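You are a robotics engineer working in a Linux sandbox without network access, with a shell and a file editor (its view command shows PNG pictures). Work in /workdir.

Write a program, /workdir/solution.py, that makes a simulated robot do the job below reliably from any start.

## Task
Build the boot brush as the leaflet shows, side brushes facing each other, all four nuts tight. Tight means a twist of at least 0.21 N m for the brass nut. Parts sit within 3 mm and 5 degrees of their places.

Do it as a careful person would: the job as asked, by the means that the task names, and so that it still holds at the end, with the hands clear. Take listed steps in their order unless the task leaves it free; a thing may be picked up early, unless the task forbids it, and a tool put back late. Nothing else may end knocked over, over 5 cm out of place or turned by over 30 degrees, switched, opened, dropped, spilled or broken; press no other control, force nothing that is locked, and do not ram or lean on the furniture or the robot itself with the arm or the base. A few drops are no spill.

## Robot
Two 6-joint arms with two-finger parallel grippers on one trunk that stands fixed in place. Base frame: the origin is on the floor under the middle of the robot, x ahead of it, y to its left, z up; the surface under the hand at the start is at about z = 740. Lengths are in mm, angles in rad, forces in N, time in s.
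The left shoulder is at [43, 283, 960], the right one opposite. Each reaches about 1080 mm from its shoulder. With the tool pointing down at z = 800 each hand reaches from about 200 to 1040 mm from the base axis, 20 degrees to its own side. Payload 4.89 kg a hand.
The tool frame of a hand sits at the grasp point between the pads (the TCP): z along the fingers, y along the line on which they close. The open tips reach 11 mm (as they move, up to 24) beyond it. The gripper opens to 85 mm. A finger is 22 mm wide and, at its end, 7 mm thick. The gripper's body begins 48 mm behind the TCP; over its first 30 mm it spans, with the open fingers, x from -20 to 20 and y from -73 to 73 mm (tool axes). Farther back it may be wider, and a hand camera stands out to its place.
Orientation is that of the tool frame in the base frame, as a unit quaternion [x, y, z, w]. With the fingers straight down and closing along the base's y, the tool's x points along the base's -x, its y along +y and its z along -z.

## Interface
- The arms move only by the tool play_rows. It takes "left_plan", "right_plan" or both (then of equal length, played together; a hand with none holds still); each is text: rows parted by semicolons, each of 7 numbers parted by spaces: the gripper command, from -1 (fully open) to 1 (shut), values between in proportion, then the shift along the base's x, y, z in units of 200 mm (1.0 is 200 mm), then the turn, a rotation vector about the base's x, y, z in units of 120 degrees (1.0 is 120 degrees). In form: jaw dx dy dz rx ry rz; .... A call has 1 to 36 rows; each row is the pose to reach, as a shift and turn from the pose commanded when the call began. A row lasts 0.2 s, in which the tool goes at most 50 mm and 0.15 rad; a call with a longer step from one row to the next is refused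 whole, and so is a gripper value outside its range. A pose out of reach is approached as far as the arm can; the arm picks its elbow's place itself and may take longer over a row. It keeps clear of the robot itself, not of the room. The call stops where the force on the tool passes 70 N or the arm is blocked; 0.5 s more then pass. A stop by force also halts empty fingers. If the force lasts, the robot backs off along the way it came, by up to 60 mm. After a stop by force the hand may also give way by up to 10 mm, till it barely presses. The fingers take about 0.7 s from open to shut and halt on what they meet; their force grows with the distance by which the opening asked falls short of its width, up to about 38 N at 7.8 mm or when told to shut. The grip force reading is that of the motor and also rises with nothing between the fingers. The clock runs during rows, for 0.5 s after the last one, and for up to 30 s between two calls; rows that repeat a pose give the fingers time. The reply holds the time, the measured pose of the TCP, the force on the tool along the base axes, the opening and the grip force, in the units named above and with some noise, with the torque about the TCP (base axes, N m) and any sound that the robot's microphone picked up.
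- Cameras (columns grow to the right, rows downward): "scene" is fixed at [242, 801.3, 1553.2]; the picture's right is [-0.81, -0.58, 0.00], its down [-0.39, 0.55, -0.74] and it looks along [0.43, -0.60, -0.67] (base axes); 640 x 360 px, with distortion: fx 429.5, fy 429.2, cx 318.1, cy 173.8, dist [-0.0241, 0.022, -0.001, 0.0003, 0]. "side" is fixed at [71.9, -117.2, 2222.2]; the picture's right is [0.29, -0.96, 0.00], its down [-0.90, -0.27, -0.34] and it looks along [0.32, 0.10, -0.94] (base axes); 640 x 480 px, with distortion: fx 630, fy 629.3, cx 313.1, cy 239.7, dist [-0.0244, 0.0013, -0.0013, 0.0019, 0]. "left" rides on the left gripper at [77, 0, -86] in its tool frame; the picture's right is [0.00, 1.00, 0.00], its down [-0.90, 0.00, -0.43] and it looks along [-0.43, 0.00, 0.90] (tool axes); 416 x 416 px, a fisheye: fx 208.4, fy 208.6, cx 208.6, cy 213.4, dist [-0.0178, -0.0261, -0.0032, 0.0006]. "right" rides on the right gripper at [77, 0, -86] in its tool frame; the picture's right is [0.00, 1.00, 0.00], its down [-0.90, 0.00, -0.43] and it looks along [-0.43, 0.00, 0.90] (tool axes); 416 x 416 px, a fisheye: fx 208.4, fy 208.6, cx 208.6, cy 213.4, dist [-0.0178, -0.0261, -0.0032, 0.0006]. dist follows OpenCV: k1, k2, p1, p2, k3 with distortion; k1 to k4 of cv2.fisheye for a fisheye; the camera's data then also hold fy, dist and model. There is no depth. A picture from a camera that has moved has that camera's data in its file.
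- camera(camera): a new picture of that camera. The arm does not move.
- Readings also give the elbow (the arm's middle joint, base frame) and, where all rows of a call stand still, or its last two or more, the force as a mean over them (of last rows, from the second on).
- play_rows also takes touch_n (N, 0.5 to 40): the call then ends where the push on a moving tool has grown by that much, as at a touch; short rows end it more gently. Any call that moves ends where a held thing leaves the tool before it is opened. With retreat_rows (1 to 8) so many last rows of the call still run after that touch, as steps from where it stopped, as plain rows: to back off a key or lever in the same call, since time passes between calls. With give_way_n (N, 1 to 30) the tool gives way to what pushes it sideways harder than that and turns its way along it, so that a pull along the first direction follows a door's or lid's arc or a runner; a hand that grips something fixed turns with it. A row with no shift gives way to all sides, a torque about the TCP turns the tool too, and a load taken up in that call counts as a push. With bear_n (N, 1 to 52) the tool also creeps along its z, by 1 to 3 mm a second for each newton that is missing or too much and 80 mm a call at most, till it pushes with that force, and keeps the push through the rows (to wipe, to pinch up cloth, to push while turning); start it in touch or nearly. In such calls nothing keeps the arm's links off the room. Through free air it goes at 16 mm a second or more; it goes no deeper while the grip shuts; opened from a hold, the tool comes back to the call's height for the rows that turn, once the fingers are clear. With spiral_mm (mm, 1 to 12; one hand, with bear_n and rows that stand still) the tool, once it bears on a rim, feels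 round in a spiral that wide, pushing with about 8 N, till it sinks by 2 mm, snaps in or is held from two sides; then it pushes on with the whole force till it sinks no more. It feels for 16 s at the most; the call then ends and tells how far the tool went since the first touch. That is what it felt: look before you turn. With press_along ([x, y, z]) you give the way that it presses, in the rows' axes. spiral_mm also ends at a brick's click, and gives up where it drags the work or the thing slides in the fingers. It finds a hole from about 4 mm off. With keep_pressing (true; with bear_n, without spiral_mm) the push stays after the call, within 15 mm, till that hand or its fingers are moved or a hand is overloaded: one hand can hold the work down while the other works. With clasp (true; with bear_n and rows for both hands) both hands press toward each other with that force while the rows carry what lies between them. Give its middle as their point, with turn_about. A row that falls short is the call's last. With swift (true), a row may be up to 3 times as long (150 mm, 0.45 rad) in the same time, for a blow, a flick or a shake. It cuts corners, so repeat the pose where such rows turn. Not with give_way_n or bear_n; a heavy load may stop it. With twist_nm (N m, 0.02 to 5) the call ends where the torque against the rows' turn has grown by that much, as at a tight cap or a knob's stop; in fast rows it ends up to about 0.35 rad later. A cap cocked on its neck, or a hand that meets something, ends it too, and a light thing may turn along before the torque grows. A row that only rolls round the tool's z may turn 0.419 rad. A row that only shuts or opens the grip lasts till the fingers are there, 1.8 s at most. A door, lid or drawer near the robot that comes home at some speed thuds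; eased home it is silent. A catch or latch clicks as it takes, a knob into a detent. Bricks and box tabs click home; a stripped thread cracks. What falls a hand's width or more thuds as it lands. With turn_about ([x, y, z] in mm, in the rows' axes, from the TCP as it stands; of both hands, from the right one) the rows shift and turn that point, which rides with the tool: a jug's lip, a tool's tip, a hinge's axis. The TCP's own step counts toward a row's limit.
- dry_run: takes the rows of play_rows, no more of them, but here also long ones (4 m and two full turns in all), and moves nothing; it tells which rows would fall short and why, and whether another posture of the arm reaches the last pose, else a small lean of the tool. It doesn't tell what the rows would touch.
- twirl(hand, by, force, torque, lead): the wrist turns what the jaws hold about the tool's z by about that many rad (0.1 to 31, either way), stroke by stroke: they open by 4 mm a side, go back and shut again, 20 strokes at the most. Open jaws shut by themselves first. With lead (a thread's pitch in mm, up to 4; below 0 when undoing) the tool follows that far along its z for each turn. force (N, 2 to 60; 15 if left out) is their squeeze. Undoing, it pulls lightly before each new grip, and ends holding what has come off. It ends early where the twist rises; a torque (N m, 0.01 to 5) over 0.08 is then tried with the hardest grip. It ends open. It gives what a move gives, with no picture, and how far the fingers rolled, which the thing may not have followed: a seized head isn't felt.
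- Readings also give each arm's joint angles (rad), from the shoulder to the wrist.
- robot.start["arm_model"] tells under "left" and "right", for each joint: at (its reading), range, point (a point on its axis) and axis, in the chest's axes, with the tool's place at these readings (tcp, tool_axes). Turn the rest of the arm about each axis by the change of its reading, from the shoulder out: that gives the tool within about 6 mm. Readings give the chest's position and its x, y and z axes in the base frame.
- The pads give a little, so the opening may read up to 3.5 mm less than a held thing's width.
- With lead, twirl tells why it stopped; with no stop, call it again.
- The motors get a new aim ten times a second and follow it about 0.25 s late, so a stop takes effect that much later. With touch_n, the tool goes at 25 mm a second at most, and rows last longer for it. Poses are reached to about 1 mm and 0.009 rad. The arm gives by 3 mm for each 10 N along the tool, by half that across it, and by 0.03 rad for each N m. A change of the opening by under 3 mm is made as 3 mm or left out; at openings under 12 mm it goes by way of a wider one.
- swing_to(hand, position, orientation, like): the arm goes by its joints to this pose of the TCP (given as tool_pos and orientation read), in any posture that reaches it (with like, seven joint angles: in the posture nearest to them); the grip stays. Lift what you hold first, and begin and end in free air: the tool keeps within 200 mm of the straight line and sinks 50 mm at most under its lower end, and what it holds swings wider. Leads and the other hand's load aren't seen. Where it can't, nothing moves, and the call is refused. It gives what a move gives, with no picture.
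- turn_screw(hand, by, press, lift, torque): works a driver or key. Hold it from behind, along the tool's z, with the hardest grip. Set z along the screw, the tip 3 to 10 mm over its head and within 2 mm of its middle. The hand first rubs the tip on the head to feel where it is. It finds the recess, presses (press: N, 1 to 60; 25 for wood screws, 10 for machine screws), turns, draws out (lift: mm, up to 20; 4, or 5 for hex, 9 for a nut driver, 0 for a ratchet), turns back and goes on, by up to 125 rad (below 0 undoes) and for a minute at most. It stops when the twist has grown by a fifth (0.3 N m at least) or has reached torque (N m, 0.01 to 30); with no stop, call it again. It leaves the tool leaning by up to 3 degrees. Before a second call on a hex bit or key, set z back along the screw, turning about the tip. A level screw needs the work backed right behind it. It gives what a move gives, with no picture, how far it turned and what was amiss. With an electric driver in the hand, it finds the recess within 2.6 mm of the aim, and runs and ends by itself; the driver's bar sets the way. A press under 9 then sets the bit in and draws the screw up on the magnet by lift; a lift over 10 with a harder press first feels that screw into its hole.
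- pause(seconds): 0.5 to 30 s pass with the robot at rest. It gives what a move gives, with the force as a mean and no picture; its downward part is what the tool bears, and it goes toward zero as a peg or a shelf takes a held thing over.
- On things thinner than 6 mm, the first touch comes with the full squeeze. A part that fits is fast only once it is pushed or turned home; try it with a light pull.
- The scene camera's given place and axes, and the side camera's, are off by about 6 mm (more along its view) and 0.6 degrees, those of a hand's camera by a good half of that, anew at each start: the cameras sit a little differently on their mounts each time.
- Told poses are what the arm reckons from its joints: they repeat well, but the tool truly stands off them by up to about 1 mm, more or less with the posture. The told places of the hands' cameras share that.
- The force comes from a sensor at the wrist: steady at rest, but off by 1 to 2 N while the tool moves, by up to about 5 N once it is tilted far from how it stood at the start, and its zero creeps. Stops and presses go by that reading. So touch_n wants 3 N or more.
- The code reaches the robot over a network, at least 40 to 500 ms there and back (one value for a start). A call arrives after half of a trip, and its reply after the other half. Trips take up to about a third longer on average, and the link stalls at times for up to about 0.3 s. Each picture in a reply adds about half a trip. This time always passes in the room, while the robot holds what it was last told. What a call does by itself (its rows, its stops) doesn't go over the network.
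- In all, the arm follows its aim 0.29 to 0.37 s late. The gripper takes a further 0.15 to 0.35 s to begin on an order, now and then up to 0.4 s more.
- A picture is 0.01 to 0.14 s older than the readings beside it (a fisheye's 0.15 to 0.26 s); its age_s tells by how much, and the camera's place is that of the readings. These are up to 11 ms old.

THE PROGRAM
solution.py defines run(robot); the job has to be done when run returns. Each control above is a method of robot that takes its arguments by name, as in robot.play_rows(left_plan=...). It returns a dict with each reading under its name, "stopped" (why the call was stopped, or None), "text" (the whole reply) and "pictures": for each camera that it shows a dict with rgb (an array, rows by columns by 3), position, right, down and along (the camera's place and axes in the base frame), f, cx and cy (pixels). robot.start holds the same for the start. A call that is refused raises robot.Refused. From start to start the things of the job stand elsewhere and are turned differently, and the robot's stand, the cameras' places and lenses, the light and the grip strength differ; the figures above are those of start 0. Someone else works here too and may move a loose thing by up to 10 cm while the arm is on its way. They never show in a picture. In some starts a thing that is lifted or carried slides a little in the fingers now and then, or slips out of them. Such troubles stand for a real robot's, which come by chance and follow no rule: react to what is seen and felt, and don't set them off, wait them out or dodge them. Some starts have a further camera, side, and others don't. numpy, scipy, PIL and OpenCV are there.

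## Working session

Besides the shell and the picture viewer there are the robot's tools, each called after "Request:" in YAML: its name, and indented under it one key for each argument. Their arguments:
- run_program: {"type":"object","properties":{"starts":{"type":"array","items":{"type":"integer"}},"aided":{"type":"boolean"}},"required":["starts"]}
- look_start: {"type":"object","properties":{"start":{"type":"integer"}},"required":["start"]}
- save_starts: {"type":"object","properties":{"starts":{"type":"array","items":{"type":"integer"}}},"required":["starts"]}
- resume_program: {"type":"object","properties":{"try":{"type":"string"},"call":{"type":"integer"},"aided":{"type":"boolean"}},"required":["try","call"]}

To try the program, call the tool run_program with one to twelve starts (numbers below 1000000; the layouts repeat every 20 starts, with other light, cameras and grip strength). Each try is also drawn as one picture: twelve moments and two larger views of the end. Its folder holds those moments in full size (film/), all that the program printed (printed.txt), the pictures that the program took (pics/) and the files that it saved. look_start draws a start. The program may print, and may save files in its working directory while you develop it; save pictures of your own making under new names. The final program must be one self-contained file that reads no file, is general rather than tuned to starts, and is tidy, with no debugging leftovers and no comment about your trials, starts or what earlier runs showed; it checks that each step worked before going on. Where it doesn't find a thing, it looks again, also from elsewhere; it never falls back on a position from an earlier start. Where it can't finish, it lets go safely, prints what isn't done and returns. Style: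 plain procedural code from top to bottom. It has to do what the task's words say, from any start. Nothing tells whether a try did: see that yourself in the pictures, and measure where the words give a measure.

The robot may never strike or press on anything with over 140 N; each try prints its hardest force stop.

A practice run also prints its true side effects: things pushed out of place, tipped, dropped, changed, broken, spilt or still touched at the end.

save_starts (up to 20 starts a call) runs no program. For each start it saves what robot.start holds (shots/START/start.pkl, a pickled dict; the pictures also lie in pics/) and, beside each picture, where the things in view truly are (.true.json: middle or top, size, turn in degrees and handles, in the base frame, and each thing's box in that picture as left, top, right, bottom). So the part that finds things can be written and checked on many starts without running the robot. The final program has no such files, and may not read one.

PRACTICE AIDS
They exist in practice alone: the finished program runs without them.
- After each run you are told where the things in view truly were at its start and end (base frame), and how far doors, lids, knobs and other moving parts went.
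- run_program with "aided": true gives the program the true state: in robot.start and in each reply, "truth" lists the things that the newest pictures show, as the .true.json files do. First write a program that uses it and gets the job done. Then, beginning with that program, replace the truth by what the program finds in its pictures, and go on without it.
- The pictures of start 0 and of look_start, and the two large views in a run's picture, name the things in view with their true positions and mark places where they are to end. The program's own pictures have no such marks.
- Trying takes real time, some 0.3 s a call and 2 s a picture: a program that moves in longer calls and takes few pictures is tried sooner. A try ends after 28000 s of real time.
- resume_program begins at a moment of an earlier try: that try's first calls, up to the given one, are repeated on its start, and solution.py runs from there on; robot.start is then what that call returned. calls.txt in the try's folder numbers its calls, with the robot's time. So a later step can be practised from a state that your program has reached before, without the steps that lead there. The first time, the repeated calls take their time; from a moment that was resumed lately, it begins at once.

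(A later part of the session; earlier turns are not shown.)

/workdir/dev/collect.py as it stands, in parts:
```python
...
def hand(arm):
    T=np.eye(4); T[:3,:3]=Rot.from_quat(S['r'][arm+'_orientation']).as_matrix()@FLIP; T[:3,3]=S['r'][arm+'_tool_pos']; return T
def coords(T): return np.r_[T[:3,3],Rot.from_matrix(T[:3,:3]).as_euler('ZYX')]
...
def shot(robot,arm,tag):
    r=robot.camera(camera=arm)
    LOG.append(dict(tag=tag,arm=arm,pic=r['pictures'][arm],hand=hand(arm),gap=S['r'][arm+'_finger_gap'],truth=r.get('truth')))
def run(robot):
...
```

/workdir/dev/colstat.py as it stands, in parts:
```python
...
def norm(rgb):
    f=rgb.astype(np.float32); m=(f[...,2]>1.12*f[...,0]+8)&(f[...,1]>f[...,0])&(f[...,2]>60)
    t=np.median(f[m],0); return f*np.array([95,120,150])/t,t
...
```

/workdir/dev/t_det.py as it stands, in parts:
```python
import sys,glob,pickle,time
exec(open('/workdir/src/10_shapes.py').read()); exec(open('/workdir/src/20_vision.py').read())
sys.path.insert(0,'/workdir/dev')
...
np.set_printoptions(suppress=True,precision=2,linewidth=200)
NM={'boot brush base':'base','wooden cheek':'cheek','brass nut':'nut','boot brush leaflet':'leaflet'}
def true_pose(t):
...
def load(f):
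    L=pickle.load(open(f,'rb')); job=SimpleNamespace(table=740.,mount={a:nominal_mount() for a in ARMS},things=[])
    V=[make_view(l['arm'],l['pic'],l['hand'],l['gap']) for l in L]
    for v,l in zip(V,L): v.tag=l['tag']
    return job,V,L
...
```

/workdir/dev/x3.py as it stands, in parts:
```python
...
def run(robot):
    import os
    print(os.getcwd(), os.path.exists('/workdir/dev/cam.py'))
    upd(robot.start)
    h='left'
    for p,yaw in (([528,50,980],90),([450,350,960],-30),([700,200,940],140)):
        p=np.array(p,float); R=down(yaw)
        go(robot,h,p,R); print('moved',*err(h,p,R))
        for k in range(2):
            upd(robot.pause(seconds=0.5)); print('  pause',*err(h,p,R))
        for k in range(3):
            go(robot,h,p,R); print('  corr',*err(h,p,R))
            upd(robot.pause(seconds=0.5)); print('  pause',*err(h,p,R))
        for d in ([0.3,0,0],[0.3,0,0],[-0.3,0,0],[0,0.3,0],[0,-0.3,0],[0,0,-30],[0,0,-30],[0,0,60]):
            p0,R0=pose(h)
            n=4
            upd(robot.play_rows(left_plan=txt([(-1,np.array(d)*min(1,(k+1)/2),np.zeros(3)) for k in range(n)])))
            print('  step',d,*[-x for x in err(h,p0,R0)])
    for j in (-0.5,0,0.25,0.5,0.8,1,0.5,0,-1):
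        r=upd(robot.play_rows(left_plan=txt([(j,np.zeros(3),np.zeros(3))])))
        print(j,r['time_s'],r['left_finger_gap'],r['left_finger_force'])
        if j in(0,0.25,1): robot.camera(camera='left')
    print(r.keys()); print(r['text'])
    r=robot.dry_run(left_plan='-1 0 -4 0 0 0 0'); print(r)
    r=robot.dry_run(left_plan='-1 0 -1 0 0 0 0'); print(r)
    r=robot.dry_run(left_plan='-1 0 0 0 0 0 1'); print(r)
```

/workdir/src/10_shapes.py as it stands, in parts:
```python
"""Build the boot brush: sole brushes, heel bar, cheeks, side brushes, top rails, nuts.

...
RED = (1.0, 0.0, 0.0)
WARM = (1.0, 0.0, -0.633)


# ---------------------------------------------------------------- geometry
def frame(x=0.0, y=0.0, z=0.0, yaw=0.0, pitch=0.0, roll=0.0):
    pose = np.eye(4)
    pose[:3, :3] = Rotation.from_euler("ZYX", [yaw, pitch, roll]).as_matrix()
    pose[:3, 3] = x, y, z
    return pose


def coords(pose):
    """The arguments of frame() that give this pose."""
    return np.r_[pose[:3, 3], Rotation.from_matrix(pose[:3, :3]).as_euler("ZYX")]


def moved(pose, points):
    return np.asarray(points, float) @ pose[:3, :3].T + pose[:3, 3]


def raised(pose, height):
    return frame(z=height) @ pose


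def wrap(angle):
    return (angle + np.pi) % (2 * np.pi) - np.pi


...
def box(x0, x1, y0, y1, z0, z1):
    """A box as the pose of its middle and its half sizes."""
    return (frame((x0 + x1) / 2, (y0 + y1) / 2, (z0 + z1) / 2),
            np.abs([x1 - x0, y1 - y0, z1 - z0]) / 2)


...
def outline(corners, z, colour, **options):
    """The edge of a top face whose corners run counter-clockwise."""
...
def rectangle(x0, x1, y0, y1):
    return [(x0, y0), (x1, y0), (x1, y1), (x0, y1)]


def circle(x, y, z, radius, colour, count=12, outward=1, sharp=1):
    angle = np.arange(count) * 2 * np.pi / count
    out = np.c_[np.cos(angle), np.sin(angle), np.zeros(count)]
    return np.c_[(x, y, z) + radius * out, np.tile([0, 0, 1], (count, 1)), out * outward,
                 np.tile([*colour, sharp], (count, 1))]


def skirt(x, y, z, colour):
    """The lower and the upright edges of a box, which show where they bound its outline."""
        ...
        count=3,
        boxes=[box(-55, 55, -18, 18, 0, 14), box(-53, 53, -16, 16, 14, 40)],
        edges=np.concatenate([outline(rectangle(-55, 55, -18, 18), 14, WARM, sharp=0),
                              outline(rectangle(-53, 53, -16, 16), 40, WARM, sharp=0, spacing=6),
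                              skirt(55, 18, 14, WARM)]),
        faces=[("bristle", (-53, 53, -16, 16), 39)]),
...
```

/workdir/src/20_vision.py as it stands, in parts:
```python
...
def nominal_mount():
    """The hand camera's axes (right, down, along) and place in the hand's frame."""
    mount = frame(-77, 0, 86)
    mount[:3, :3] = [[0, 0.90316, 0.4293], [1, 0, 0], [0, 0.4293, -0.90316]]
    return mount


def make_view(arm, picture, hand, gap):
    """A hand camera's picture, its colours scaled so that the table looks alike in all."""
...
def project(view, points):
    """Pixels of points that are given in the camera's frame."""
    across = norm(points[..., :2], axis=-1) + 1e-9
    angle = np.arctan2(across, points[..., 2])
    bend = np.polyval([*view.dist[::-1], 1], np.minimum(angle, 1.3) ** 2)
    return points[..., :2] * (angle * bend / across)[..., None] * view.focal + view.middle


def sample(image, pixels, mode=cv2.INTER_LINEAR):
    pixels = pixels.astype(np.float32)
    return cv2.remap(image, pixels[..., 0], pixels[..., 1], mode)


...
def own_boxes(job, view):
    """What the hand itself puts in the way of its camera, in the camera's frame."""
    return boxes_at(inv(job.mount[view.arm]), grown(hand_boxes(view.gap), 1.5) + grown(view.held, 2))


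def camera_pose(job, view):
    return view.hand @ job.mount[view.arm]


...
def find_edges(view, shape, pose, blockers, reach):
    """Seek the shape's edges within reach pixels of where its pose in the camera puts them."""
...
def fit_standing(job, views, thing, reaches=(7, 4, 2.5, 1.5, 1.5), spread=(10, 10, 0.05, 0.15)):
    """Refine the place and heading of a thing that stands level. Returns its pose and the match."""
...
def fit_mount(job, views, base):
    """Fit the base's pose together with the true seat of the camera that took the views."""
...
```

```bash
cd /workdir && cat > src/30_motion.py <<'E'


# ---------------------------------------------------------------- moving the arms

class Trouble(Exception):
    """A step did not work out."""


def hand_pose(job, arm):
    pose = frame(*job.read[arm + "_tool_pos"])
    pose[:3, :3] = Rotation.from_quat(job.read[arm + "_orientation"]).as_matrix() @ np.diag([-1.0, 1, -1])
    return pose


def gap_of(job, arm):
    return job.read[arm + "_finger_gap"]


def play(job, arm, poses, **options):
    """Play the poses as rows. Returns why the robot stopped short, or None."""
    for first in range(0, len(poses), 20):
        aim, rows = job.aim[arm], []
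        for pose in poses[first:first + 20]:
            turn = Rotation.from_matrix(pose[:3, :3] @ aim[:3, :3].T).as_rotvec() / (2 * np.pi / 3)
            rows.append(" ".join(f"{v:.5f}" for v in (job.jaw[arm], *(pose - aim)[:3, 3] / 200, *turn)))
        job.read = job.robot.play_rows(**{arm + "_plan": ";".join(rows)}, **options)
        if job.read["stopped"]:
            job.aim[arm] = hand_pose(job, arm)
            return job.read["stopped"]
        job.aim[arm] = pose
    return None


def set_gap(job, arm, gap):
    """Open the fingers to this gap; at 0 they shut with their whole force."""
    job.jaw[arm] = float(np.clip(1 - gap / 42.6, -1, 1))
    play(job, arm, [job.aim[arm]])


def azimuth(arm, position):
    """The direction in which the arm stretches to hold its hand over this position."""
    x, y = position[0] - 60, position[1] - ARMS[arm] * 420
    return np.arctan2(y, x) + ARMS[arm] * np.arcsin(min(1, 133 / np.hypot(x, y)))


def wrist_turn(arm, pose):
    return wrap(coords(pose)[3] - azimuth(arm, pose[:3, 3]))


def between(arm, start, end, step=45.0):
    """Row poses along the straight line, the wrist turning within its range."""
    a, b = coords(start), coords(end)
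    a[3], b[3] = wrist_turn(arm, start), wrist_turn(arm, end)
    swing = abs(b[3] - a[3] + azimuth(arm, b) - azimuth(arm, a)) + norm(b[4:] - a[4:])
    count = int(max(norm(b[:3] - a[:3]) / step, swing / 0.12)) + 1
    rows = a + (b - a) * np.arange(1, count + 1)[:, None] / count
    return [frame(*row[:3], row[3] + azimuth(arm, row), *row[4:]) for row in rows]


def move(job, arm, *goals, step=45.0, rest=0):
    """Go through the goals in straight lines, through air that should be free."""
    poses = [job.aim[arm]]
    for goal in goals:
        poses += between(arm, poses[-1], goal, step)
    stopped = play(job, arm, poses[1:] + poses[-1:] * rest)
    if stopped or norm((hand_pose(job, arm) - poses[-1])[:3, 3]) > 4:
        job.aim[arm] = hand_pose(job, arm)
        raise Trouble(f"the {arm} hand did not get through: {stopped or 'out of reach'}")


def take_view(job, arm):
    picture = job.robot.camera(camera=arm)["pictures"][arm]
    return make_view(arm, picture, hand_pose(job, arm), gap_of(job, arm))
E
cat > dev/e_head.py <<'E'
import pickle
for _f in ('10_shapes','20_vision','30_motion'): exec(open('/workdir/src/%s.py'%_f).read())
np.set_printoptions(suppress=True,precision=2,linewidth=200)
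NM={'boot brush base':'base','wooden cheek':'cheek','brass nut':'nut','boot brush leaflet':'leaflet'}
def true_pose(t):
    k=NM.get(t['name'],t['name']); T=frame(*t['centre'][:2],740,np.radians(t['yaw']))
    off={'base':frame(y=13.5),'cheek':frame(yaw=np.pi/2),'top rail':frame(yaw=np.pi/2),'side brush':frame(16,yaw=np.pi/2),'leaflet':frame(y=-96.5,yaw=np.pi/2)}.get(k,np.eye(4))
    return k,T@off
LOG=[]
def new_job(robot):
    job=SimpleNamespace(robot=robot,read=robot.start,table=740.,mount={a:nominal_mount() for a in ARMS},things=[],jaw={a:-1. for a in ARMS})
    job.aim={a:hand_pose(job,a) for a in ARMS}
    job.things=[SimpleNamespace(kind=k,pose=P,holder=None) for k,P in map(true_pose,robot.start['truth'])]
    return job
def shot(job,arm,tag,**kw):
    v=take_view(job,arm); v.tag=tag; v.other=hand_pose(job,'left' if arm=='right' else 'right'); v.__dict__.update(kw); LOG.append(v); return v
def save(job):
    pickle.dump(dict(views=LOG,mount=job.mount,things=job.things),open('log.pkl','wb'))
def park(job,a):
    q=coords(job.aim[a]); q[2]=1050; move(job,a,frame(*q),frame(480,ARMS[a]*520,1050))
def calib(job,a):
    base=[t for t in job.things if t.kind=='base'][0]; b=moved(base.pose,[0,-13,0]); vs=[]
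    move(job,a,frame(b[0],b[1],1050))
    for yaw,back,z,pitch in ((0,0,950,0),(-120,0,950,0),(-60,20,1000,0.3),(60,20,1000,0.3),(120,0,950,0),(0,90,960,-0.45)):
        y=np.radians(yaw)
        move(job,a,frame(b[0]-back*np.cos(y),b[1]-back*np.sin(y),z,y,pitch,0),rest=3); vs.append(shot(job,a,'calib'))
    base.pose,job.mount[a],m=fit_mount(job,vs,base); print('calib',a,coords(base.pose),m)
def rep(job,a,tag):
    r=job.read; print('%-14s'%tag,'t%.1f'%r['time_s'],'pos',np.array(r[a+'_tool_pos']),'d',(hand_pose(job,a)-job.aim[a])[:3,3],'F',r[a+'_wrist_force'],r.get(a+'_mean force',''),'T',r[a+'_torque'],'gap',r[a+'_finger_gap'],r[a+'_finger_force'],r['stopped'] or '')
E
cat > solution.py <<'E'
exec(open('/workdir/dev/e_head.py').read())
def run(robot):
    job=new_job(robot)
    for a in ARMS: park(job,a)
    calib(job,'right'); park(job,'right'); calib(job,'left'); a='left'
    try:
        # touch test on the table
        P=frame(450,500,800); move(job,a,frame(450,500,1000)); set_gap(job,a,0); move(job,a,P,raised(P,-28),rest=3); rep(job,a,'above')
        s=play(job,a,[raised(P,-28-2*k) for k in range(1,11)],touch_n=4); rep(job,a,'touch'); print(job.read['text'])
        play(job,a,[job.aim[a]]*3); rep(job,a,'hold')
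        for k in range(4): play(job,a,[raised(job.aim[a],-1.5)]*3); rep(job,a,'deeper')
        play(job,a,[raised(job.aim[a],15)]*3); rep(job,a,'up')
        move(job,a,frame(450,500,1000)); set_gap(job,a,85)
        for kind,gz,op in (('sole brush',26.5,56),('heel bar',32,40),('cheek',99,28)):
            t=max([t for t in job.things if t.kind==kind],key=lambda t:t.pose[1,3])
            set_gap(job,a,85)
            G=t.pose@frame(y=-8.5 if kind=='cheek' else 0,z=gz)
            flip=frame(yaw=np.pi) if abs(wrist_turn(a,G))>np.pi/2 else np.eye(4)
            vs=[]
            move(job,a,frame(*G[:2,3],1000,coords(G@flip)[3]))
            for d in (frame(0,0,80),frame(77,0,80),frame(0,0,70,1.2),frame(0,0,70,-1.2)):
                move(job,a,G@flip@d,rest=3); vs.append(shot(job,a,'pre',kind=kind))
            t.pose,m=fit_standing(job,vs,t); print(kind,coords(t.pose),m)
            for v in vs: v.pose=t.pose.copy()
            G=t.pose@frame(y=-8.5 if kind=='cheek' else 0,z=gz)@flip
            set_gap(job,a,op); move(job,a,raised(G,50)); move(job,a,G,step=10,rest=3); rep(job,a,'at grasp')
            shot(job,a,'open',kind=kind,pose=t.pose.copy())
            set_gap(job,a,0); rep(job,a,'shut'); play(job,a,[G]*3); rep(job,a,'shut2')
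            inh=inv(hand_pose(job,a))@t.pose
            shot(job,a,'shut',kind=kind,pose=t.pose.copy())
            move(job,a,raised(G,60),rest=3); rep(job,a,'lifted'); shot(job,a,'lifted',kind=kind,inh=inh)
            move(job,a,frame(*G[:2,3],1080,coords(G)[3]),frame(550,150,1080),frame(550,130,1080,0,0,-1.3),rest=3); rep(job,a,'shown')
            move(job,'right',frame(550,-150,1080),frame(627,-60,1080,0,0,1.3),rest=3)
            shot(job,'right','under',kind=kind,inh=inh)
            move(job,'right',frame(590,-40 if kind=='cheek' else 40,1070 if kind=='cheek' else 1090,0,0,1.3),rest=3)
            shot(job,'right','under',kind=kind,inh=inh); shot(job,a,'shown',kind=kind,inh=inh)
            move(job,'right',frame(550,-200,1080,0,0,1.3),frame(550,-300,1080))
            move(job,a,frame(550,150,1080),frame(*G[:2,3],1080,coords(G)[3]),raised(G,10)); move(job,a,G,step=3,rest=3); rep(job,a,'down')
            set_gap(job,a,op); move(job,a,frame(*G[:2,3],1000,coords(G)[3]))
    finally: save(job)
E
```

```text
(no output)
```

Request:
run_program:
  starts: [0]
  aided: true

```text
start 0: the program ran to its end; ended at 286 s after 147 calls; force stops 0; side effects: none; picture: runs/009_start0/film.png
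truly, at the start (base frame, mm): boot brush base middle [633.0, 89.0, 817.0], turned -90.0 degrees; sole brush middle [448.0, 237.0, 760.0], turned 97.0 degrees; sole brush middle [612.0, 318.0, 760.0], turned -88.0 degrees; sole brush middle [705.0, 301.0, 760.0], turned 5.0 degrees; heel bar middle [668.0, 477.0, 757.0], turned 135.0 degrees; wooden cheek middle [662.0, -230.0, 792.0], turned 98.0 degrees; side brush middle [479.0, -174.0, 769.0], turned 114.0 degrees; top rail middle [730.0, -399.0, 744.0], turned -35.0 degrees; wooden cheek middle [507.0, 377.0, 792.0], turned -55.0 degrees; side brush middle [722.0, -149.0, 769.0], turned 103.0 degrees; top rail middle [901.0, 450.0, 744.0], turned 177.0 degrees; brass nut middle [476.0, -306.0, 747.0], turned 42.0 degrees; brass nut middle [594.0, -163.0, 747.0], turned -101.0 degrees; brass nut middle [478.0, -3.0, 747.0], turned -80.0 degrees; brass nut middle [497.0, -56.0, 747.0], turned -21.0 degrees; boot brush leaflet middle [890.0, 90.0, 873.0], turned -89.0 degrees
truly, at the end (base frame, mm): boot brush base middle [633.0, 89.0, 817.0], turned -90.0 degrees; sole brush middle [448.0, 237.0, 760.0], turned 97.0 degrees; sole brush middle [612.0, 317.0, 760.0], turned -87.0 degrees; sole brush middle [705.0, 301.0, 760.0], turned 5.0 degrees; heel bar middle [669.0, 477.0, 757.0], turned 135.0 degrees; wooden cheek middle [662.0, -230.0, 792.0], turned 98.0 degrees; side brush middle [479.0, -174.0, 769.0], turned 114.0 degrees; top rail middle [730.0, -399.0, 744.0], turned -35.0 degrees; wooden cheek middle [507.0, 377.0, 792.0], turned -55.0 degrees; side brush middle [722.0, -149.0, 769.0], turned 103.0 degrees; top rail middle [901.0, 450.0, 744.0], turned 177.0 degrees; brass nut middle [476.0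, -306.0, 747.0], turned 42.0 degrees; brass nut middle [594.0, -163.0, 747.0], turned -101.0 degrees; brass nut middle [478.0, -3.0, 747.0], turned -80.0 degrees; brass nut middle [497.0, -56.0, 747.0], turned -21.0 degrees
0.3, -0.1, 1.5] [-0.23, -0.01, 0.85] T [0.04, -0.06, 0.0] gap 36.0 37.8 
shut2          t126.2 pos [611.7 320.6 766.8] d [-0.35  0.67  0.3 ] F [-0.3, 0.2, 1.1] [-0.32, 0.08, 1.07] T [0.0, -0.06, 0.01] gap 36.0 37.8 
lifted         t128.1 pos [611.7 320.2 826. ] d [-0.35  0.27 -0.5 ] F [0.1, -0.2, -1.0] [-0.51, 0.0, -0.17] T [0.05, 0.0, 0.0] gap 36.0 37.8 
shown          t136.6 pos [ 549.8  130.3 1079.4] d [-0.2  0.3 -0.6] F [-2.5, 0.7, -2.5] [-2.69, 0.3, -2.55] T [-0.36, -0.21, 0.3] gap 36.0 37.8 
down           t159.4 pos [611.7 319.6 766.8] d [-0.35 -0.33  0.3 ] F [0.2, -0.2, 1.4] [0.15, -0.24, 1.42] T [0.05, 0.09, 0.0] gap 36.0 38.2 
heel bar [668.88 477.59 739.98   2.36   0.     0.  ] 0.75
at grasp       t190.8 pos [668.5 477.8 771.8] d [-0.38  0.21 -0.18] F [0.4, 0.2, 0.2] [0.24, 0.14, 0.35] T [-0.01, 0.05, 0.01] gap 40.0 0.1 
shut           t192.6 pos [668.4 477.8 771.8] d [-0.48  0.21 -0.18] F [0.1, 0.3, 0.3] [0.11, 0.1, 0.55] T [0.02, 0.06, 0.01] gap 15.8 38.1 
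shut2          t194.1 pos [668.5 477.8 771.8] d [-0.38  0.21 -0.18] F [0.2, 0.6, 0.4] [-0.08, 0.23, 0.82] T [-0.04, 0.02, 0.0] gap 15.8 37.8 
lifted         t196.0 pos [668.6 478.  831.8] d [-0.28  0.41 -0.18] F [-0.1, 0.0, -1.9] [-0.36, -0.21, -1.4] T [0.01, -0.01, 0.0] gap 15.8 37.5 
shown          t203.3 pos [ 549.9  130.1 1080.1] d [-0.1  0.1  0.1] F [-1.9, 0.7, -3.7] [-2.36, 0.68, -3.39] T [-0.36, -0.18, 0.21] gap 15.8 37.9 
down           t223.1 pos [668.2 477.9 772.3] d [-0.68  0.31  0.32] F [-0.7, -0.5, -0.5] [-0.6, -0.17, -0.53] T [0.08, -0.11, 0.0] gap 15.8 37.5 
cheek [506.47 376.98 739.94   0.61   0.     0.  ] 0.9728132387706856
at grasp       t252.6 pos [511.1 370.1 838.7] d [-0.24  0.09 -0.24] F [0.0, -0.1, 0.8] [-0.09, 0.18, 0.53] T [0.02, 0.0, 0.01] gap 28.4 0.0 
shut           t254.1 pos [511.2 370.  838.8] d [-0.14 -0.01 -0.14] F [0.0, -0.2, 0.9] [-0.08, -0.04, 0.69] T [-0.04, -0.03, -0.03] gap 15.1 38.1 
shut2          t255.4 pos [511.2 370.  838.8] d [-0.14 -0.01 -0.14] F [0.0, -0.5, 0.4] [0.04, -0.26, 0.67] T [0.0, -0.04, -0.02] gap 15.1 37.6 
lifted         t257.4 pos [510.9 370.1 898.6] d [-0.44  0.09 -0.34] F [-0.1, -0.1, -1.9] [-0.55, -0.01, -1.55] T [0.0, -0.04, 0.01] gap 15.1 37.6 
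shown          t264.4 pos [ 549.7  130.1 1079.8] d [-0.3  0.1 -0.2] F [-2.2, 0.2, -4.1] [-2.62, 0.49, -4.18] T [-0.16, -0.2, 0.24] gap 14.8 37.8 
down           t283.0 pos [511.3 370.9 838.8] d [-0.04  0.89 -0.14] F [0.0, -0.3, -2.2] [-0.14, -0.1, -1.9] T [0.04, 0.0, 0.0] gap 14.8 37.8
```

```bash
cd /workdir && head -c 3500 runs/009_start0/printed.txt; ls runs/009_start0/pics | tr '\n' ' '; cat > dev/vv.py <<'E'
import sys,pickle
exec(open('/workdir/dev/e_head.py').read())
def loadrun(d):
    L=pickle.load(open(d+'/log.pkl','rb')); job=SimpleNamespace(table=740.,mount=L['mount'],things=L['things']); return job,L['views']
def img(v,scale=1.5,crop=None,gain=1):
    im=np.clip(v.rgb*gain,0,255).astype(np.uint8)
    if crop: im=im[crop[1]:crop[3],crop[0]:crop[2]]
    return cv2.resize(im,None,fx=scale,fy=scale,interpolation=cv2.INTER_CUBIC)
def sheet(ims,cols,out='/workdir/dev/m.png'):
    h=max(i.shape[0] for i in ims); w=max(i.shape[1] for i in ims)
    W=np.zeros((h*((len(ims)+cols-1)//cols),w*min(cols,len(ims)),3),np.uint8)
    for k,i in enumerate(ims): W[h*(k//cols):h*(k//cols)+i.shape[0],w*(k%cols):w*(k%cols)+i.shape[1]]=i
    cv2.imwrite(out,W[...,::-1])
if __name__=='__main__':
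    job,V=loadrun(sys.argv[1]); tags=sys.argv[4].split(',')
    sheet([img(v,float(sys.argv[3])) for v in V if v.tag in tags],int(sys.argv[2]))
E
python3 dev/vv.py runs/009_start0 3 1.2 under,lifted
```

```text
calib right [646.66  89.11 740.06  -1.57   0.     0.  ] 0.985062893081761
calib left [646.78  89.39 739.97  -1.58   0.     0.  ] 0.9834905660377359
above          t83.5 pos [449.9 499.7 772.4] d [-0.1 -0.3  0.4] F [0.2, 0.7, 0.4] [0.1, 0.59, 0.31] T [-0.1, 0.04, 0.0] gap 0.0 28.3 
touch          t85.3 pos [450.4 500.  763.9] d [0. 0. 0.] F [0.1, 0.5, 0.9]  T [-0.05, 0.0, 0.0] gap 0.0 28.5 stopped in row 6 (left hand): the force on the tool changed by as much as was asked; the commanded pose now lies on the row's line, as far along as the tool got
time_s: 85.3
left_tool_pos: [450.4, 500.0, 763.9]
left_orientation: [0.002, 1.0, 0.0, 0.002]
left_wrist_force: [0.1, 0.5, 0.9]
left_torque: [-0.05, 0.0, 0.0]
left_finger_gap: 0.0
left_finger_force: 28.5
left_joint angles: [-0.546, 0.291, 0.0, 2.45, 2.745, 1.569, -0.55]
left_elbow: [168.0, 478.0, 1367.0]
right_tool_pos: [479.7, -519.4, 1049.3]
right_orientation: [-0.002, 1.0, 0.001, 0.002]
right_wrist_force: [-0.1, 0.4, 0.1]
right_torque: [-0.03, -0.03, -0.01]
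right_finger_gap: 85.3
right_finger_force: 0.0
right_joint angles: [-0.55, -0.173, 0.0, 1.969, 1.798, 1.567, -0.555]
right_elbow: [2.0, -376.2, 1379.0]
left joints allow a turn about the tool's z of: [2.443, -3.491]
chest position: [0.0, 0.2, 959.9]
chest axes: [[1.0, 0.0, 0.0], [0.0, 1.0, 0.0], [0.0, 0.0, 1.0]]
stopped in row 6 (left hand): the force on the tool changed by as much as was asked; the commanded pose now lies on the row's line, as far along as the tool got
hold           t86.7 pos [450.4 500.  763.9] d [0. 0. 0.] F [-0.5, 0.3, 0.6] [-0.15, 0.54, 0.45] T [-0.02, -0.06, 0.0] gap 0.0 28.5 
deeper         t88.0 pos [450.4 500.  763.8] d [0.  0.  1.4] F [-1.3, 0.4, 5.8] [-0.82, 0.01, 5.57] T [-0.11, 0.0, 0.02] gap 0.0 28.7 
deeper         t89.4 pos [450.4 500.  763.8] d [0.  0.  2.9] F [-1.3, -0.2, 8.8] [-1.42, -0.28, 8.7] T [-0.08, 0.1, 0.0] gap 0.0 29.1 
deeper         t90.7 pos [450.4 500.  763.8] d [0.  0.  4.4] F [-2.2, -0.6, 14.2] [-2.3, -0.76, 13.88] T [-0.09, 0.15, 0.02] gap 0.0 27.9 
deeper         t92.1 pos [450.4 500.  763.8] d [0.  0.  5.9] F [-2.9, -0.8, 17.5] [-2.9, -1.03, 17.24] T [-0.11, 0.15, 0.02] gap 0.0 28.5 
up             t93.4 pos [450.1 499.9 772.6] d [-0.3 -0.1 -0.3] F [-0.3, 0.0, 0.2] [-0.42, 0.06, 0.04] T [0.01, -0.04, -0.02] gap 0.0 28.9 
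sole brush [612.05 319.93 740.    -1.53   0.     0.  ] 0.6851385390428212
at grasp       t123.1 pos [611.7 320.6 766.6] d [-0.35  0.67  0.1 ] F [-0.2, 0.0, 0.2] [-0.1, 0.01, 0.48] T [0.01, -0.02, 0.01] gap 56.5 0.1 
shut           t124.9 pos [611.7 320.6 766.8] d [-0.35  0.67  0.3 ] F [-0.3, -0.1, 1.5] [-0.23, -0.01, 0.85] T [0.04, -0.06, 0.0] gap 36.0 37.8 
shut2          t126.2 pos [611.7 320.6 766.8] d [-0.35  0.67  0.3 ] F [-0.3, 0.2, 1.1] [-0.32, 0.08, 1.07] T [0.0, -0.06, 0.01] gap 36.0 37.8 
lifted         t128.1 pos [611.7 320.2 826. ] d [-0.35  0.27 -0.5 ] F [0.1, -0.2, -1.0] [-0.51, 0.0, -0.17] T [0.05, 0.0, 0.0] gap 36.0 37.8 
shown          t136.6 pos [ 549.8  130.3 1079.4] d [-0.2  0.3 -0.6] F [-2.5, 0.7, -2.5] [-2.69, 0.3, -2.55] T [-0.36, -0.21, 0.3] gap 36.0 37.8 
down           t159.4 pos [611.7 319.6 766.8] d [-0.35 -0.33  0.3 ] F [0.2, -0.2, 1.4] [0.15, -0.24, 1.42] T [0.05, 0.09, 0.0] gap 36.0 38.2 
heel bar [668.88 477.59 739.98   2.36   0.     0.  ] 0.75
at grasp       t190.8 pos [668.5 477.8 771.8] d [-0.38  0.21 -0.18] F [0.4, 0.2, 0.2] [0.24, 0.14, 0.35] T [-0.01, 0.05, 0.01] gap 40.0 0.1 
shut           t192.6 pos [668.4 477.8 771.8] d [-0.48 000_left.json 000_left.png 000_right.json 000_right.png 000_scene.json 000_scene.png 000_side.json 000_side.png 006_right.json 006_right.png 010_right.json 010_right.png 012_right.json 012_right.png 017_right.json 017_right.png 019_right.json 019_right.png 023_right.json 023_right.png 029_left.json 029_left.png 033_left.json 033_left.png 035_left.json 035_left.png 039_left.json 039_left.png 041_left.json 041_left.png 046_left.json 046_left.png 066_left.json 066_left.png 068_left.json 068_left.png 071_left.json 071_left.png 075_left.json 075_left.png 080_left.json 080_left.png 083_left.json 083_left.png 085_left.json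 085_left.png 092_right.json 092_right.png 094_right.json 094_right.png 095_left.json 095_left.png 108_left.json 108_left.png 110_left.json 110_left.png 112_left.json 112_left.png 116_left.json 116_left.png 120_left.json 120_left.png 124_left.json 124_left.png 126_left.json 126_left.png 131_right.json 131_right.png 133_right.json 133_right.png 134_left.json 134_left.png 146_left.json 146_left.png 148_left.json 148_left.png 151_left.json 151_left.png 154_left.json 154_left.png 159_left.json 159_left.png 162_left.json 162_left.png 164_left.json 164_left.png 169_right.json 169_right.png 171_right.json 171_right.png 172_left.json 172_left.png 
```

View /workdir/dev/m.png

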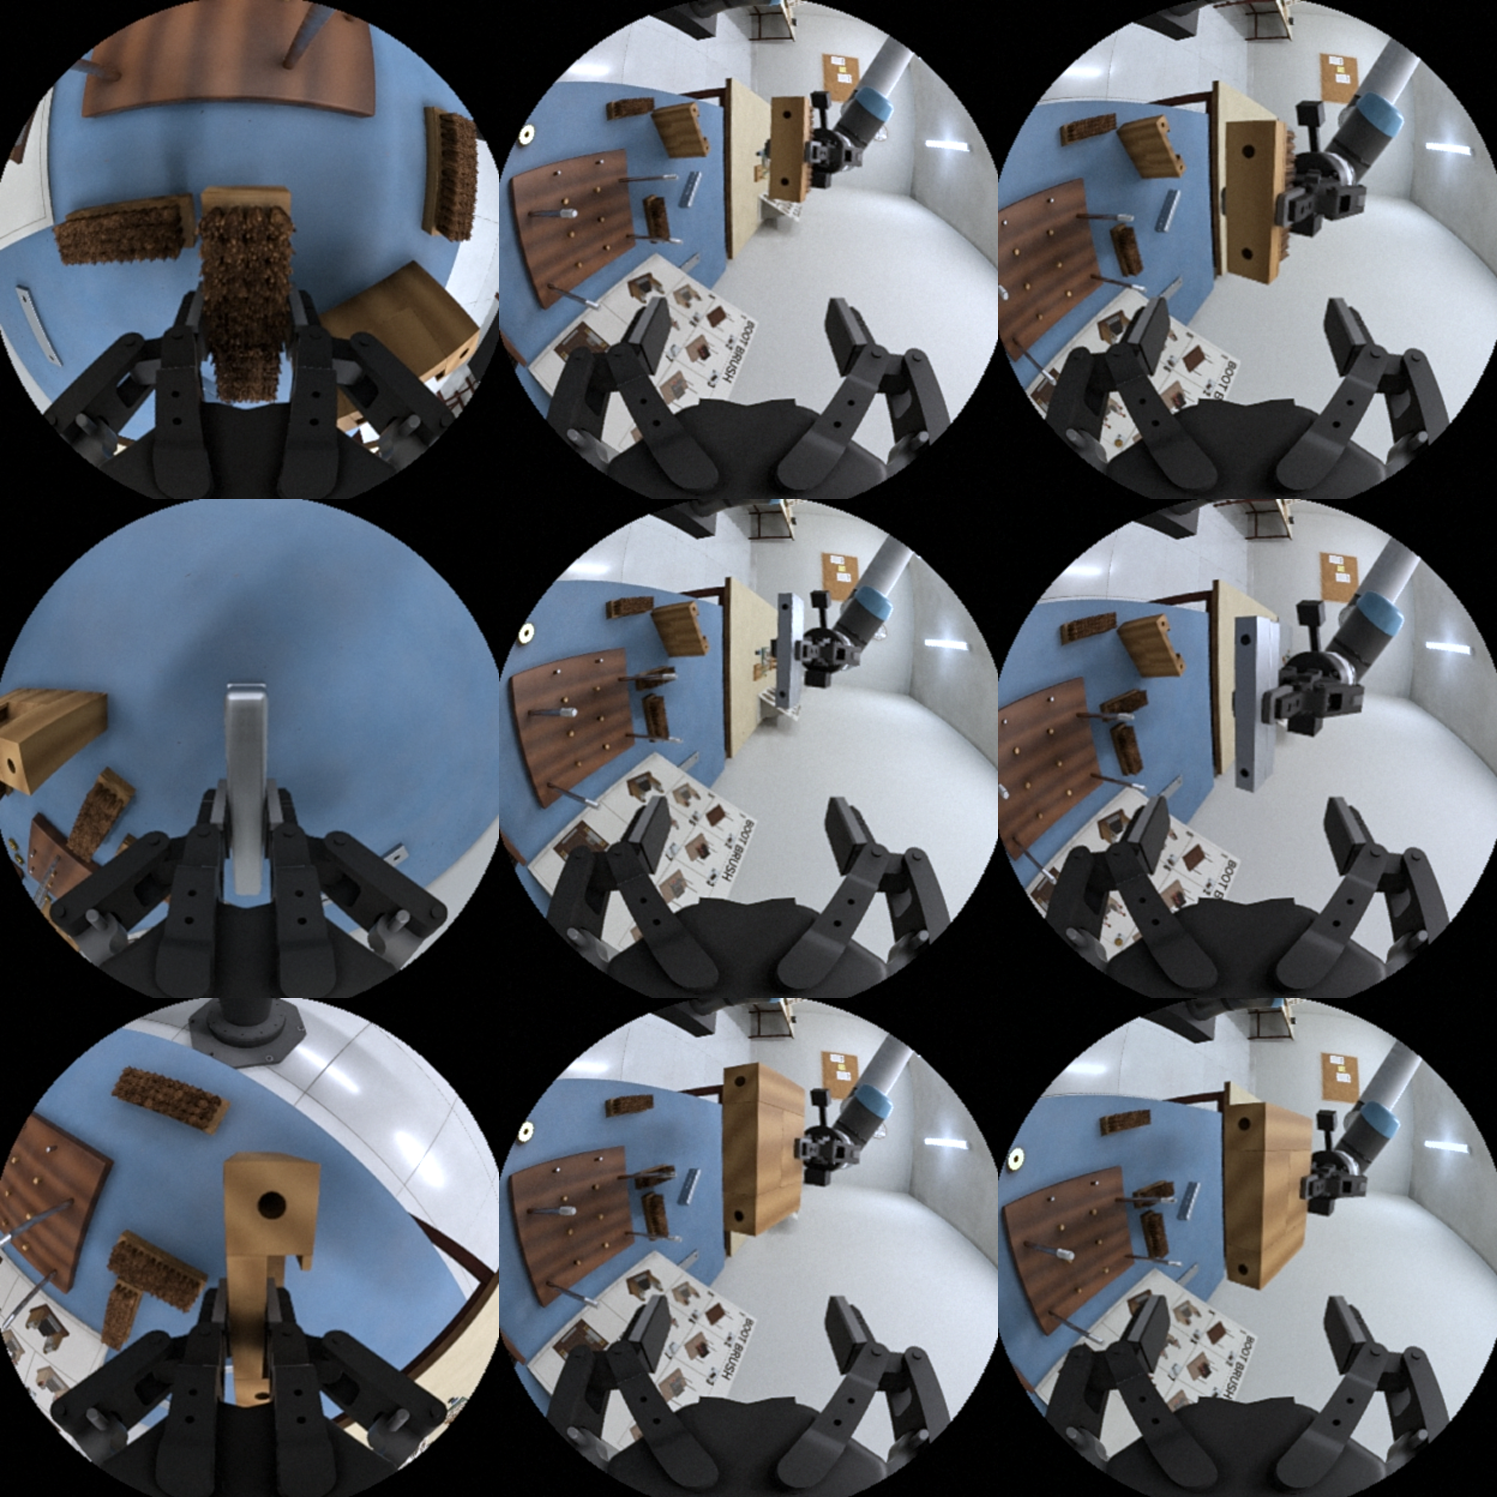

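```bash
cd /workdir && cat >> dev/vv.py <<'E'
def overlay(job,v,kind,pose,scale=4,half=70,reach=2,blockers=None,centre=None,gain=1):
    """pose: in base frame"""
    P=inv(camera_pose(job,v))@pose
    c=project(v,moved(P,centre if centre is not None else [0,0,10]))
    x0,y0=np.clip((c-half).astype(int),0,416-2*half)
    im=img(v,scale,(x0,y0,x0+2*half,y0+2*half),gain)
    p,px,n,cnt=find_edges(v,SHAPES[kind],P,own_boxes(job,v) if blockers is None else blockers,reach)
    if len(p):
        for a,b in zip(project(v,moved(P,p)),px):
            cv2.circle(im,tuple(np.round((a-[x0,y0]+.5)*scale-.5).astype(int)),1,(0,255,0),-1)
            cv2.circle(im,tuple(np.round((b-[x0,y0]+.5)*scale-.5).astype(int)),1,(255,0,0),-1)
    return im
E
python3 - <<'E'
import sys; sys.argv=['x']
__name__='m'
exec(open('/workdir/dev/vv.py').read())
job,V=loadrun('runs/009_start0')
ims=[overlay(job,v,v.kind,v.pose,3,80,gain=1.4) for v in V if v.tag in('pre','open','shut') and v.kind=='sole brush']
sheet(ims,3)
E
```

```text
(no output)
```

View /workdir/dev/m.png

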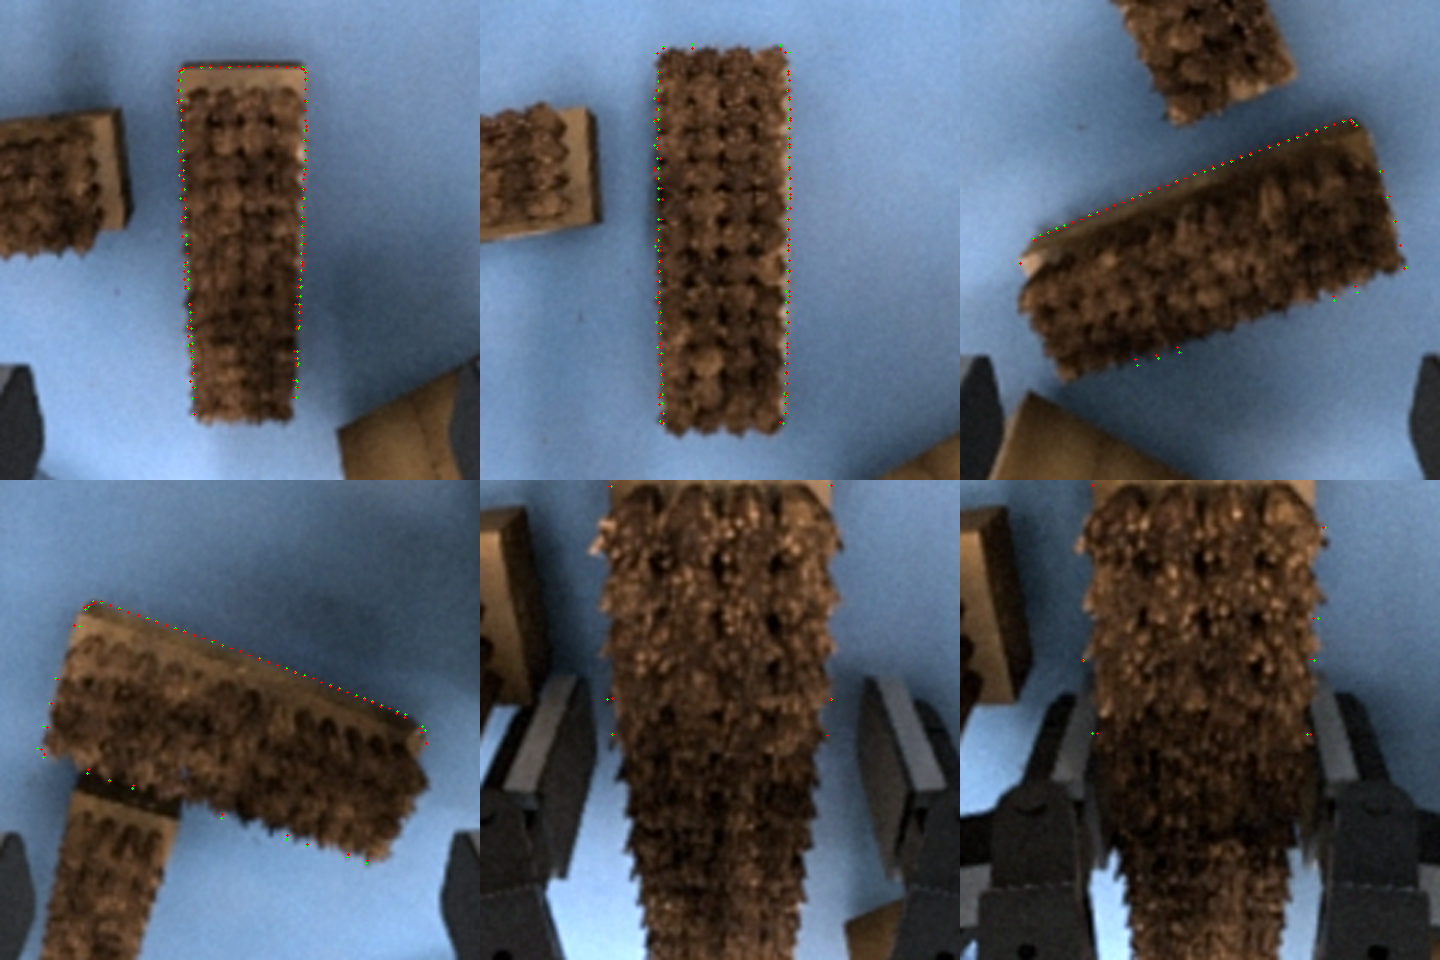

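```bash
cd /workdir && python3 - <<'E'
import re
s=open('src/10_shapes.py').read()
s=s.replace("WARM = (1.0, 0.0, -0.633)\n","WARM = (1.0, 0.0, -0.633)\nUNBLUE = (0.0, 0.0, -1.0)\n")
s=s.replace("""boxes=[box(-55, 55, -18, 18, 0, 14), box(-53, 53, -16, 16, 14, 40)],
        edges=np.concatenate([outline(rectangle(-55, 55, -18, 18), 14, WARM, sharp=0),
                              outline(rectangle(-53, 53, -16, 16), 40, WARM, sharp=0, spacing=6),
                              skirt(55, 18, 14, WARM)]),""","""boxes=[box(-55, 55, -18, 18, 0, 14), box(-50, 50, -16.5, 16.5, 14, 40)],
        edges=np.concatenate([outline(rectangle(-55, 55, -18, 18), 14, UNBLUE, sharp=0, spacing=2),
                              skirt(55, 18, 14, UNBLUE)]),""")
open('src/10_shapes.py','w').write(s)
E
python3 - <<'E'
import sys; sys.argv=['x']
__name__='m'
exec(open('/workdir/dev/vv.py').read())
job,V=loadrun('runs/009_start0')
ims=[]
for kind in('sole brush','heel bar','cheek'):
    vs=[v for v in V if v.tag=='pre' and v.kind==kind]
    t=min([t for t in job.things if t.kind==kind],key=lambda t:norm((t.pose-vs[0].pose)[:3,3]))
    t.pose,m=fit_standing(job,vs,t); print(kind,coords(t.pose),m)
    for v in vs:
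        Q,m=fit_standing(job,[v],t,(2.5,1.5,1.5)); print('   ',coords(inv(t.pose)@Q)[:4],m)
    ims+=[overlay(job,v,kind,t.pose,2.5,80,gain=1.3,centre=[-10,0,80] if kind=='cheek' else None) for v in vs[::2]]
    ims+=[overlay(job,v,kind,t.pose,5,40,gain=1.3,centre={'cheek':[-55,0,105],'heel bar':[-50,0,20],'sole brush':[-50,0,10]}[kind]*np.array([np.sign((inv(v.hand)@t.pose)[0,0]),1,1])) for v in V if v.tag in('open','shut') and v.kind==kind]
sheet(ims,4)
E
```

```text
sole brush [612.54 318.28 740.    -1.53   0.     0.  ] 0.8371212121212122
    [ 0.18  0.17 -0.    0.  ] 0.8987341772151899
    [ 0.    0.45 -0.   -0.01] 0.8909090909090909
    [ 0.04 -0.1  -0.   -0.  ] 0.9692307692307692
    [-0.47 -0.27  0.    0.  ] 0.8769230769230769
heel bar [668.89 477.57 739.96   2.36   0.     0.  ] 0.752906976744186
    [-0.17  0.08 -0.   -0.  ] 0.9069767441860465
    [ 0.02 -0.14 -0.   -0.01] 0.8372093023255814
    [ 0.08  1.17 -0.   -0.  ] 0.9651162790697675
    [-0.3  -0.21 -0.   -0.  ] 0.9767441860465116
cheek [506.48 376.98 739.89   0.61   0.     0.  ] 0.975177304964539
    [-0.1  -0.07 -0.    0.  ] 1.0
    [-0.24  0.2  -0.01 -0.  ] 1.0
    [-0.07 -0.39 -0.01  0.  ] 0.9438202247191011
    [ 0.37  0.09 -0.02 -0.  ] 0.9962546816479401
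```

View /workdir/dev/m.png

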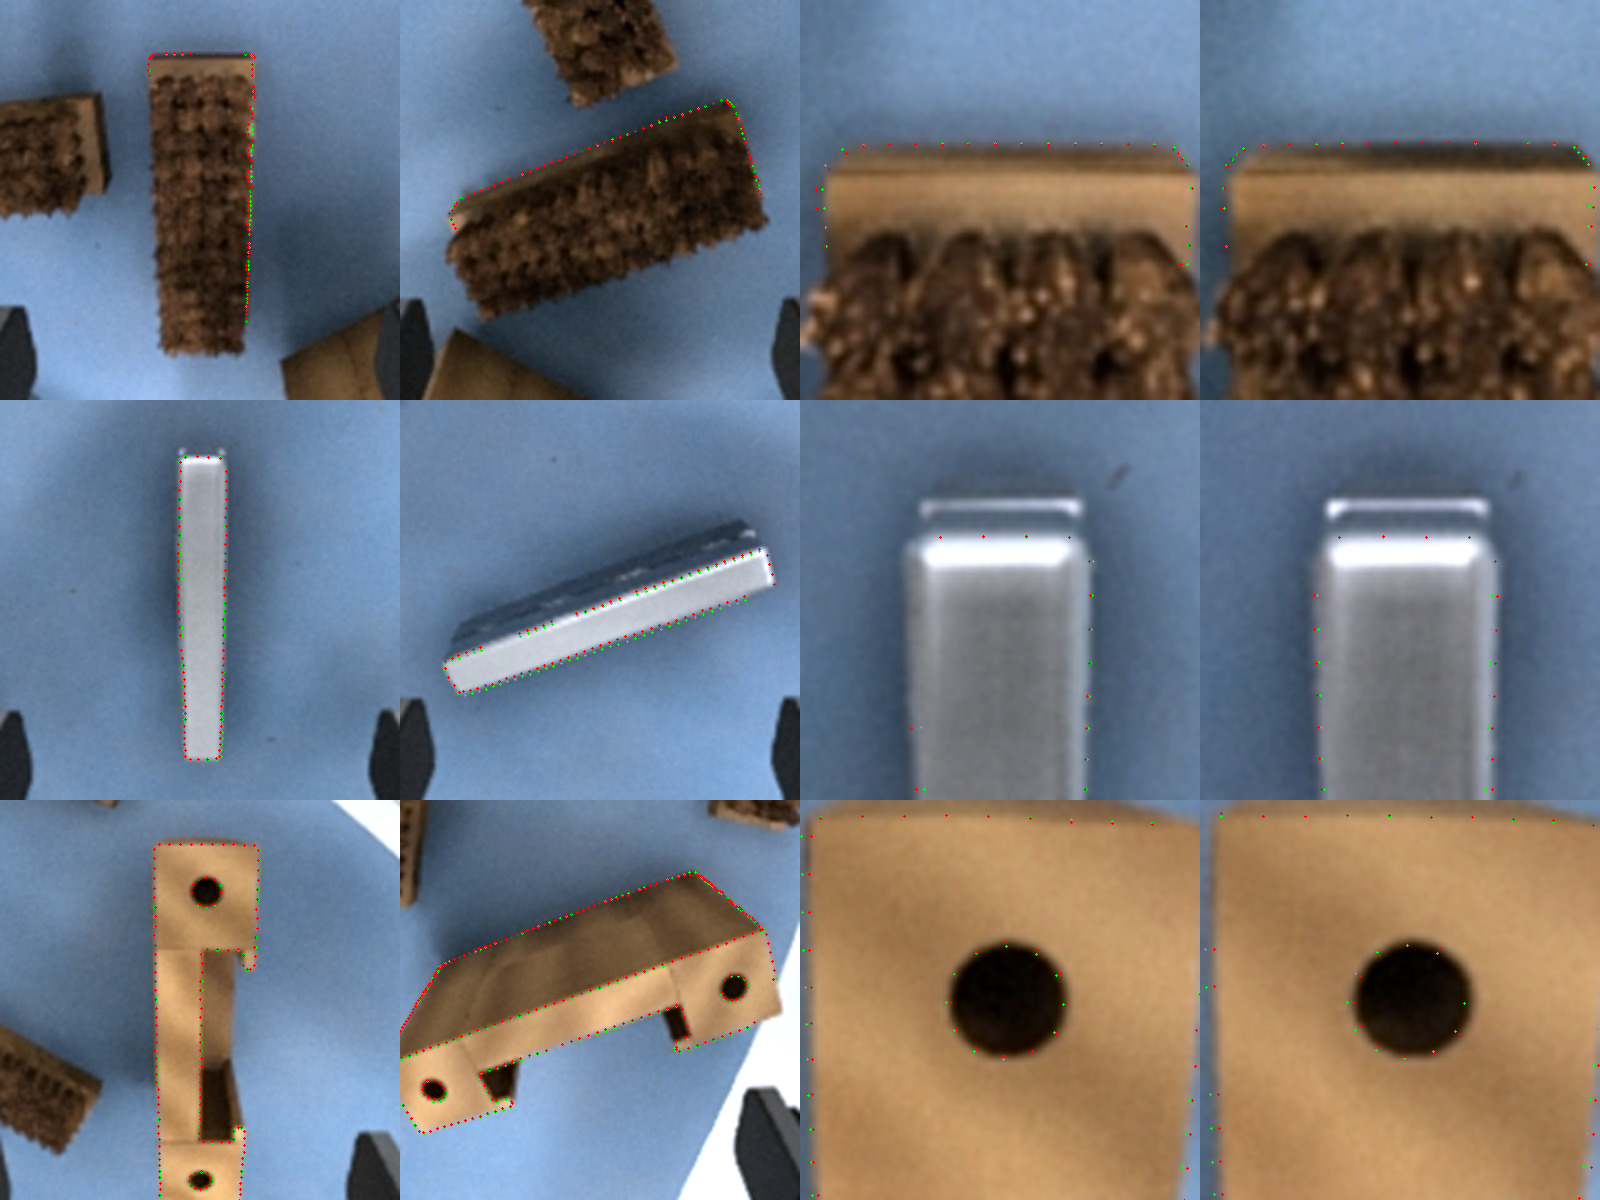

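```bash
cd /workdir && python3 - <<'E'
import sys; sys.argv=['x']
__name__='m'
exec(open('/workdir/dev/vv.py').read())
job,V=loadrun('runs/009_start0')
ims=[]
def rect(v,P,cx,cy,z,h=12,res=0.06):
    xs=np.arange(-h,h,res); g=np.stack([*np.meshgrid(xs+cx,xs+cy),np.full((len(xs),)*2,z)],-1)
    return sample(v.rgb,project(v,moved(inv(camera_pose(job,v))@P,g)),cv2.INTER_CUBIC),xs
def hole(v,P,cx,z):
    im,xs=rect(v,P,cx,0,z); r=im[...,0]; X,Y=np.meshgrid(xs,xs)
    c=np.unravel_index(cv2.GaussianBlur(r+1000*(np.hypot(X,Y)>4),(0,0),15).argmin(),r.shape); c=np.array([xs[c[1]],xs[c[0]]])
    for _ in range(3):
        d=np.hypot(X-c[0],Y-c[1]); lo=np.median(r[d<2]); hi=np.median(r[(d>6.3)&(d<7)]); m=(r<(lo+hi)/2)&(d<6.3); c=np.array([X[m].mean(),Y[m].mean()])
    ims.append(cv2.resize(np.clip(im,0,255).astype(np.uint8),(200,200)))
    return c,2*np.sqrt(m.sum()*0.06**2/np.pi)
for v in V:
    if v.tag=='under':
        P=v.other@v.inh; s={'sole brush':35,'heel bar':45,'cheek':55}[v.kind]
        print(v.kind,[hole(v,P,x,0) for x in(-s,s)])
    if v.tag=='open' and v.kind=='cheek':
        print('top',[hole(v,v.pose,x,105) for x in(-55,55)])
E
```

```text
sole brush [(array([ 2.1 , -0.89]), np.float64(8.122637257991062)), (array([ 1.71, -0.6 ]), np.float64(8.158672980768289))]
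sole brush [(array([ 1.9 , -0.35]), np.float64(8.452004371562467)), (array([ 1.46, -0.09]), np.float64(8.608638281017573))]
heel bar [(array([-0.22, -0.35]), np.float64(6.33156465731129)), (array([-0.25, -0.12]), np.float64(6.304358518726147))]
heel bar [(array([-0.46, -0.32]), np.float64(6.457011137986347)), (array([-0.34,  0.07]), np.float64(6.849698382240845))]
top [(array([-0.19,  0.23]), np.float64(9.430874002644078)), (array([-0.75,  0.25]), np.float64(8.642913021544079))]
cheek [(array([ 0.5 , -0.17]), np.float64(9.265635219584384)), (array([-0.27,  0.34]), np.float64(8.785980754724287))]
cheek [(array([ 0.04, -0.16]), np.float64(9.30955895425067)), (array([-0.58,  0.39]), np.float64(8.890997754954695))]
```

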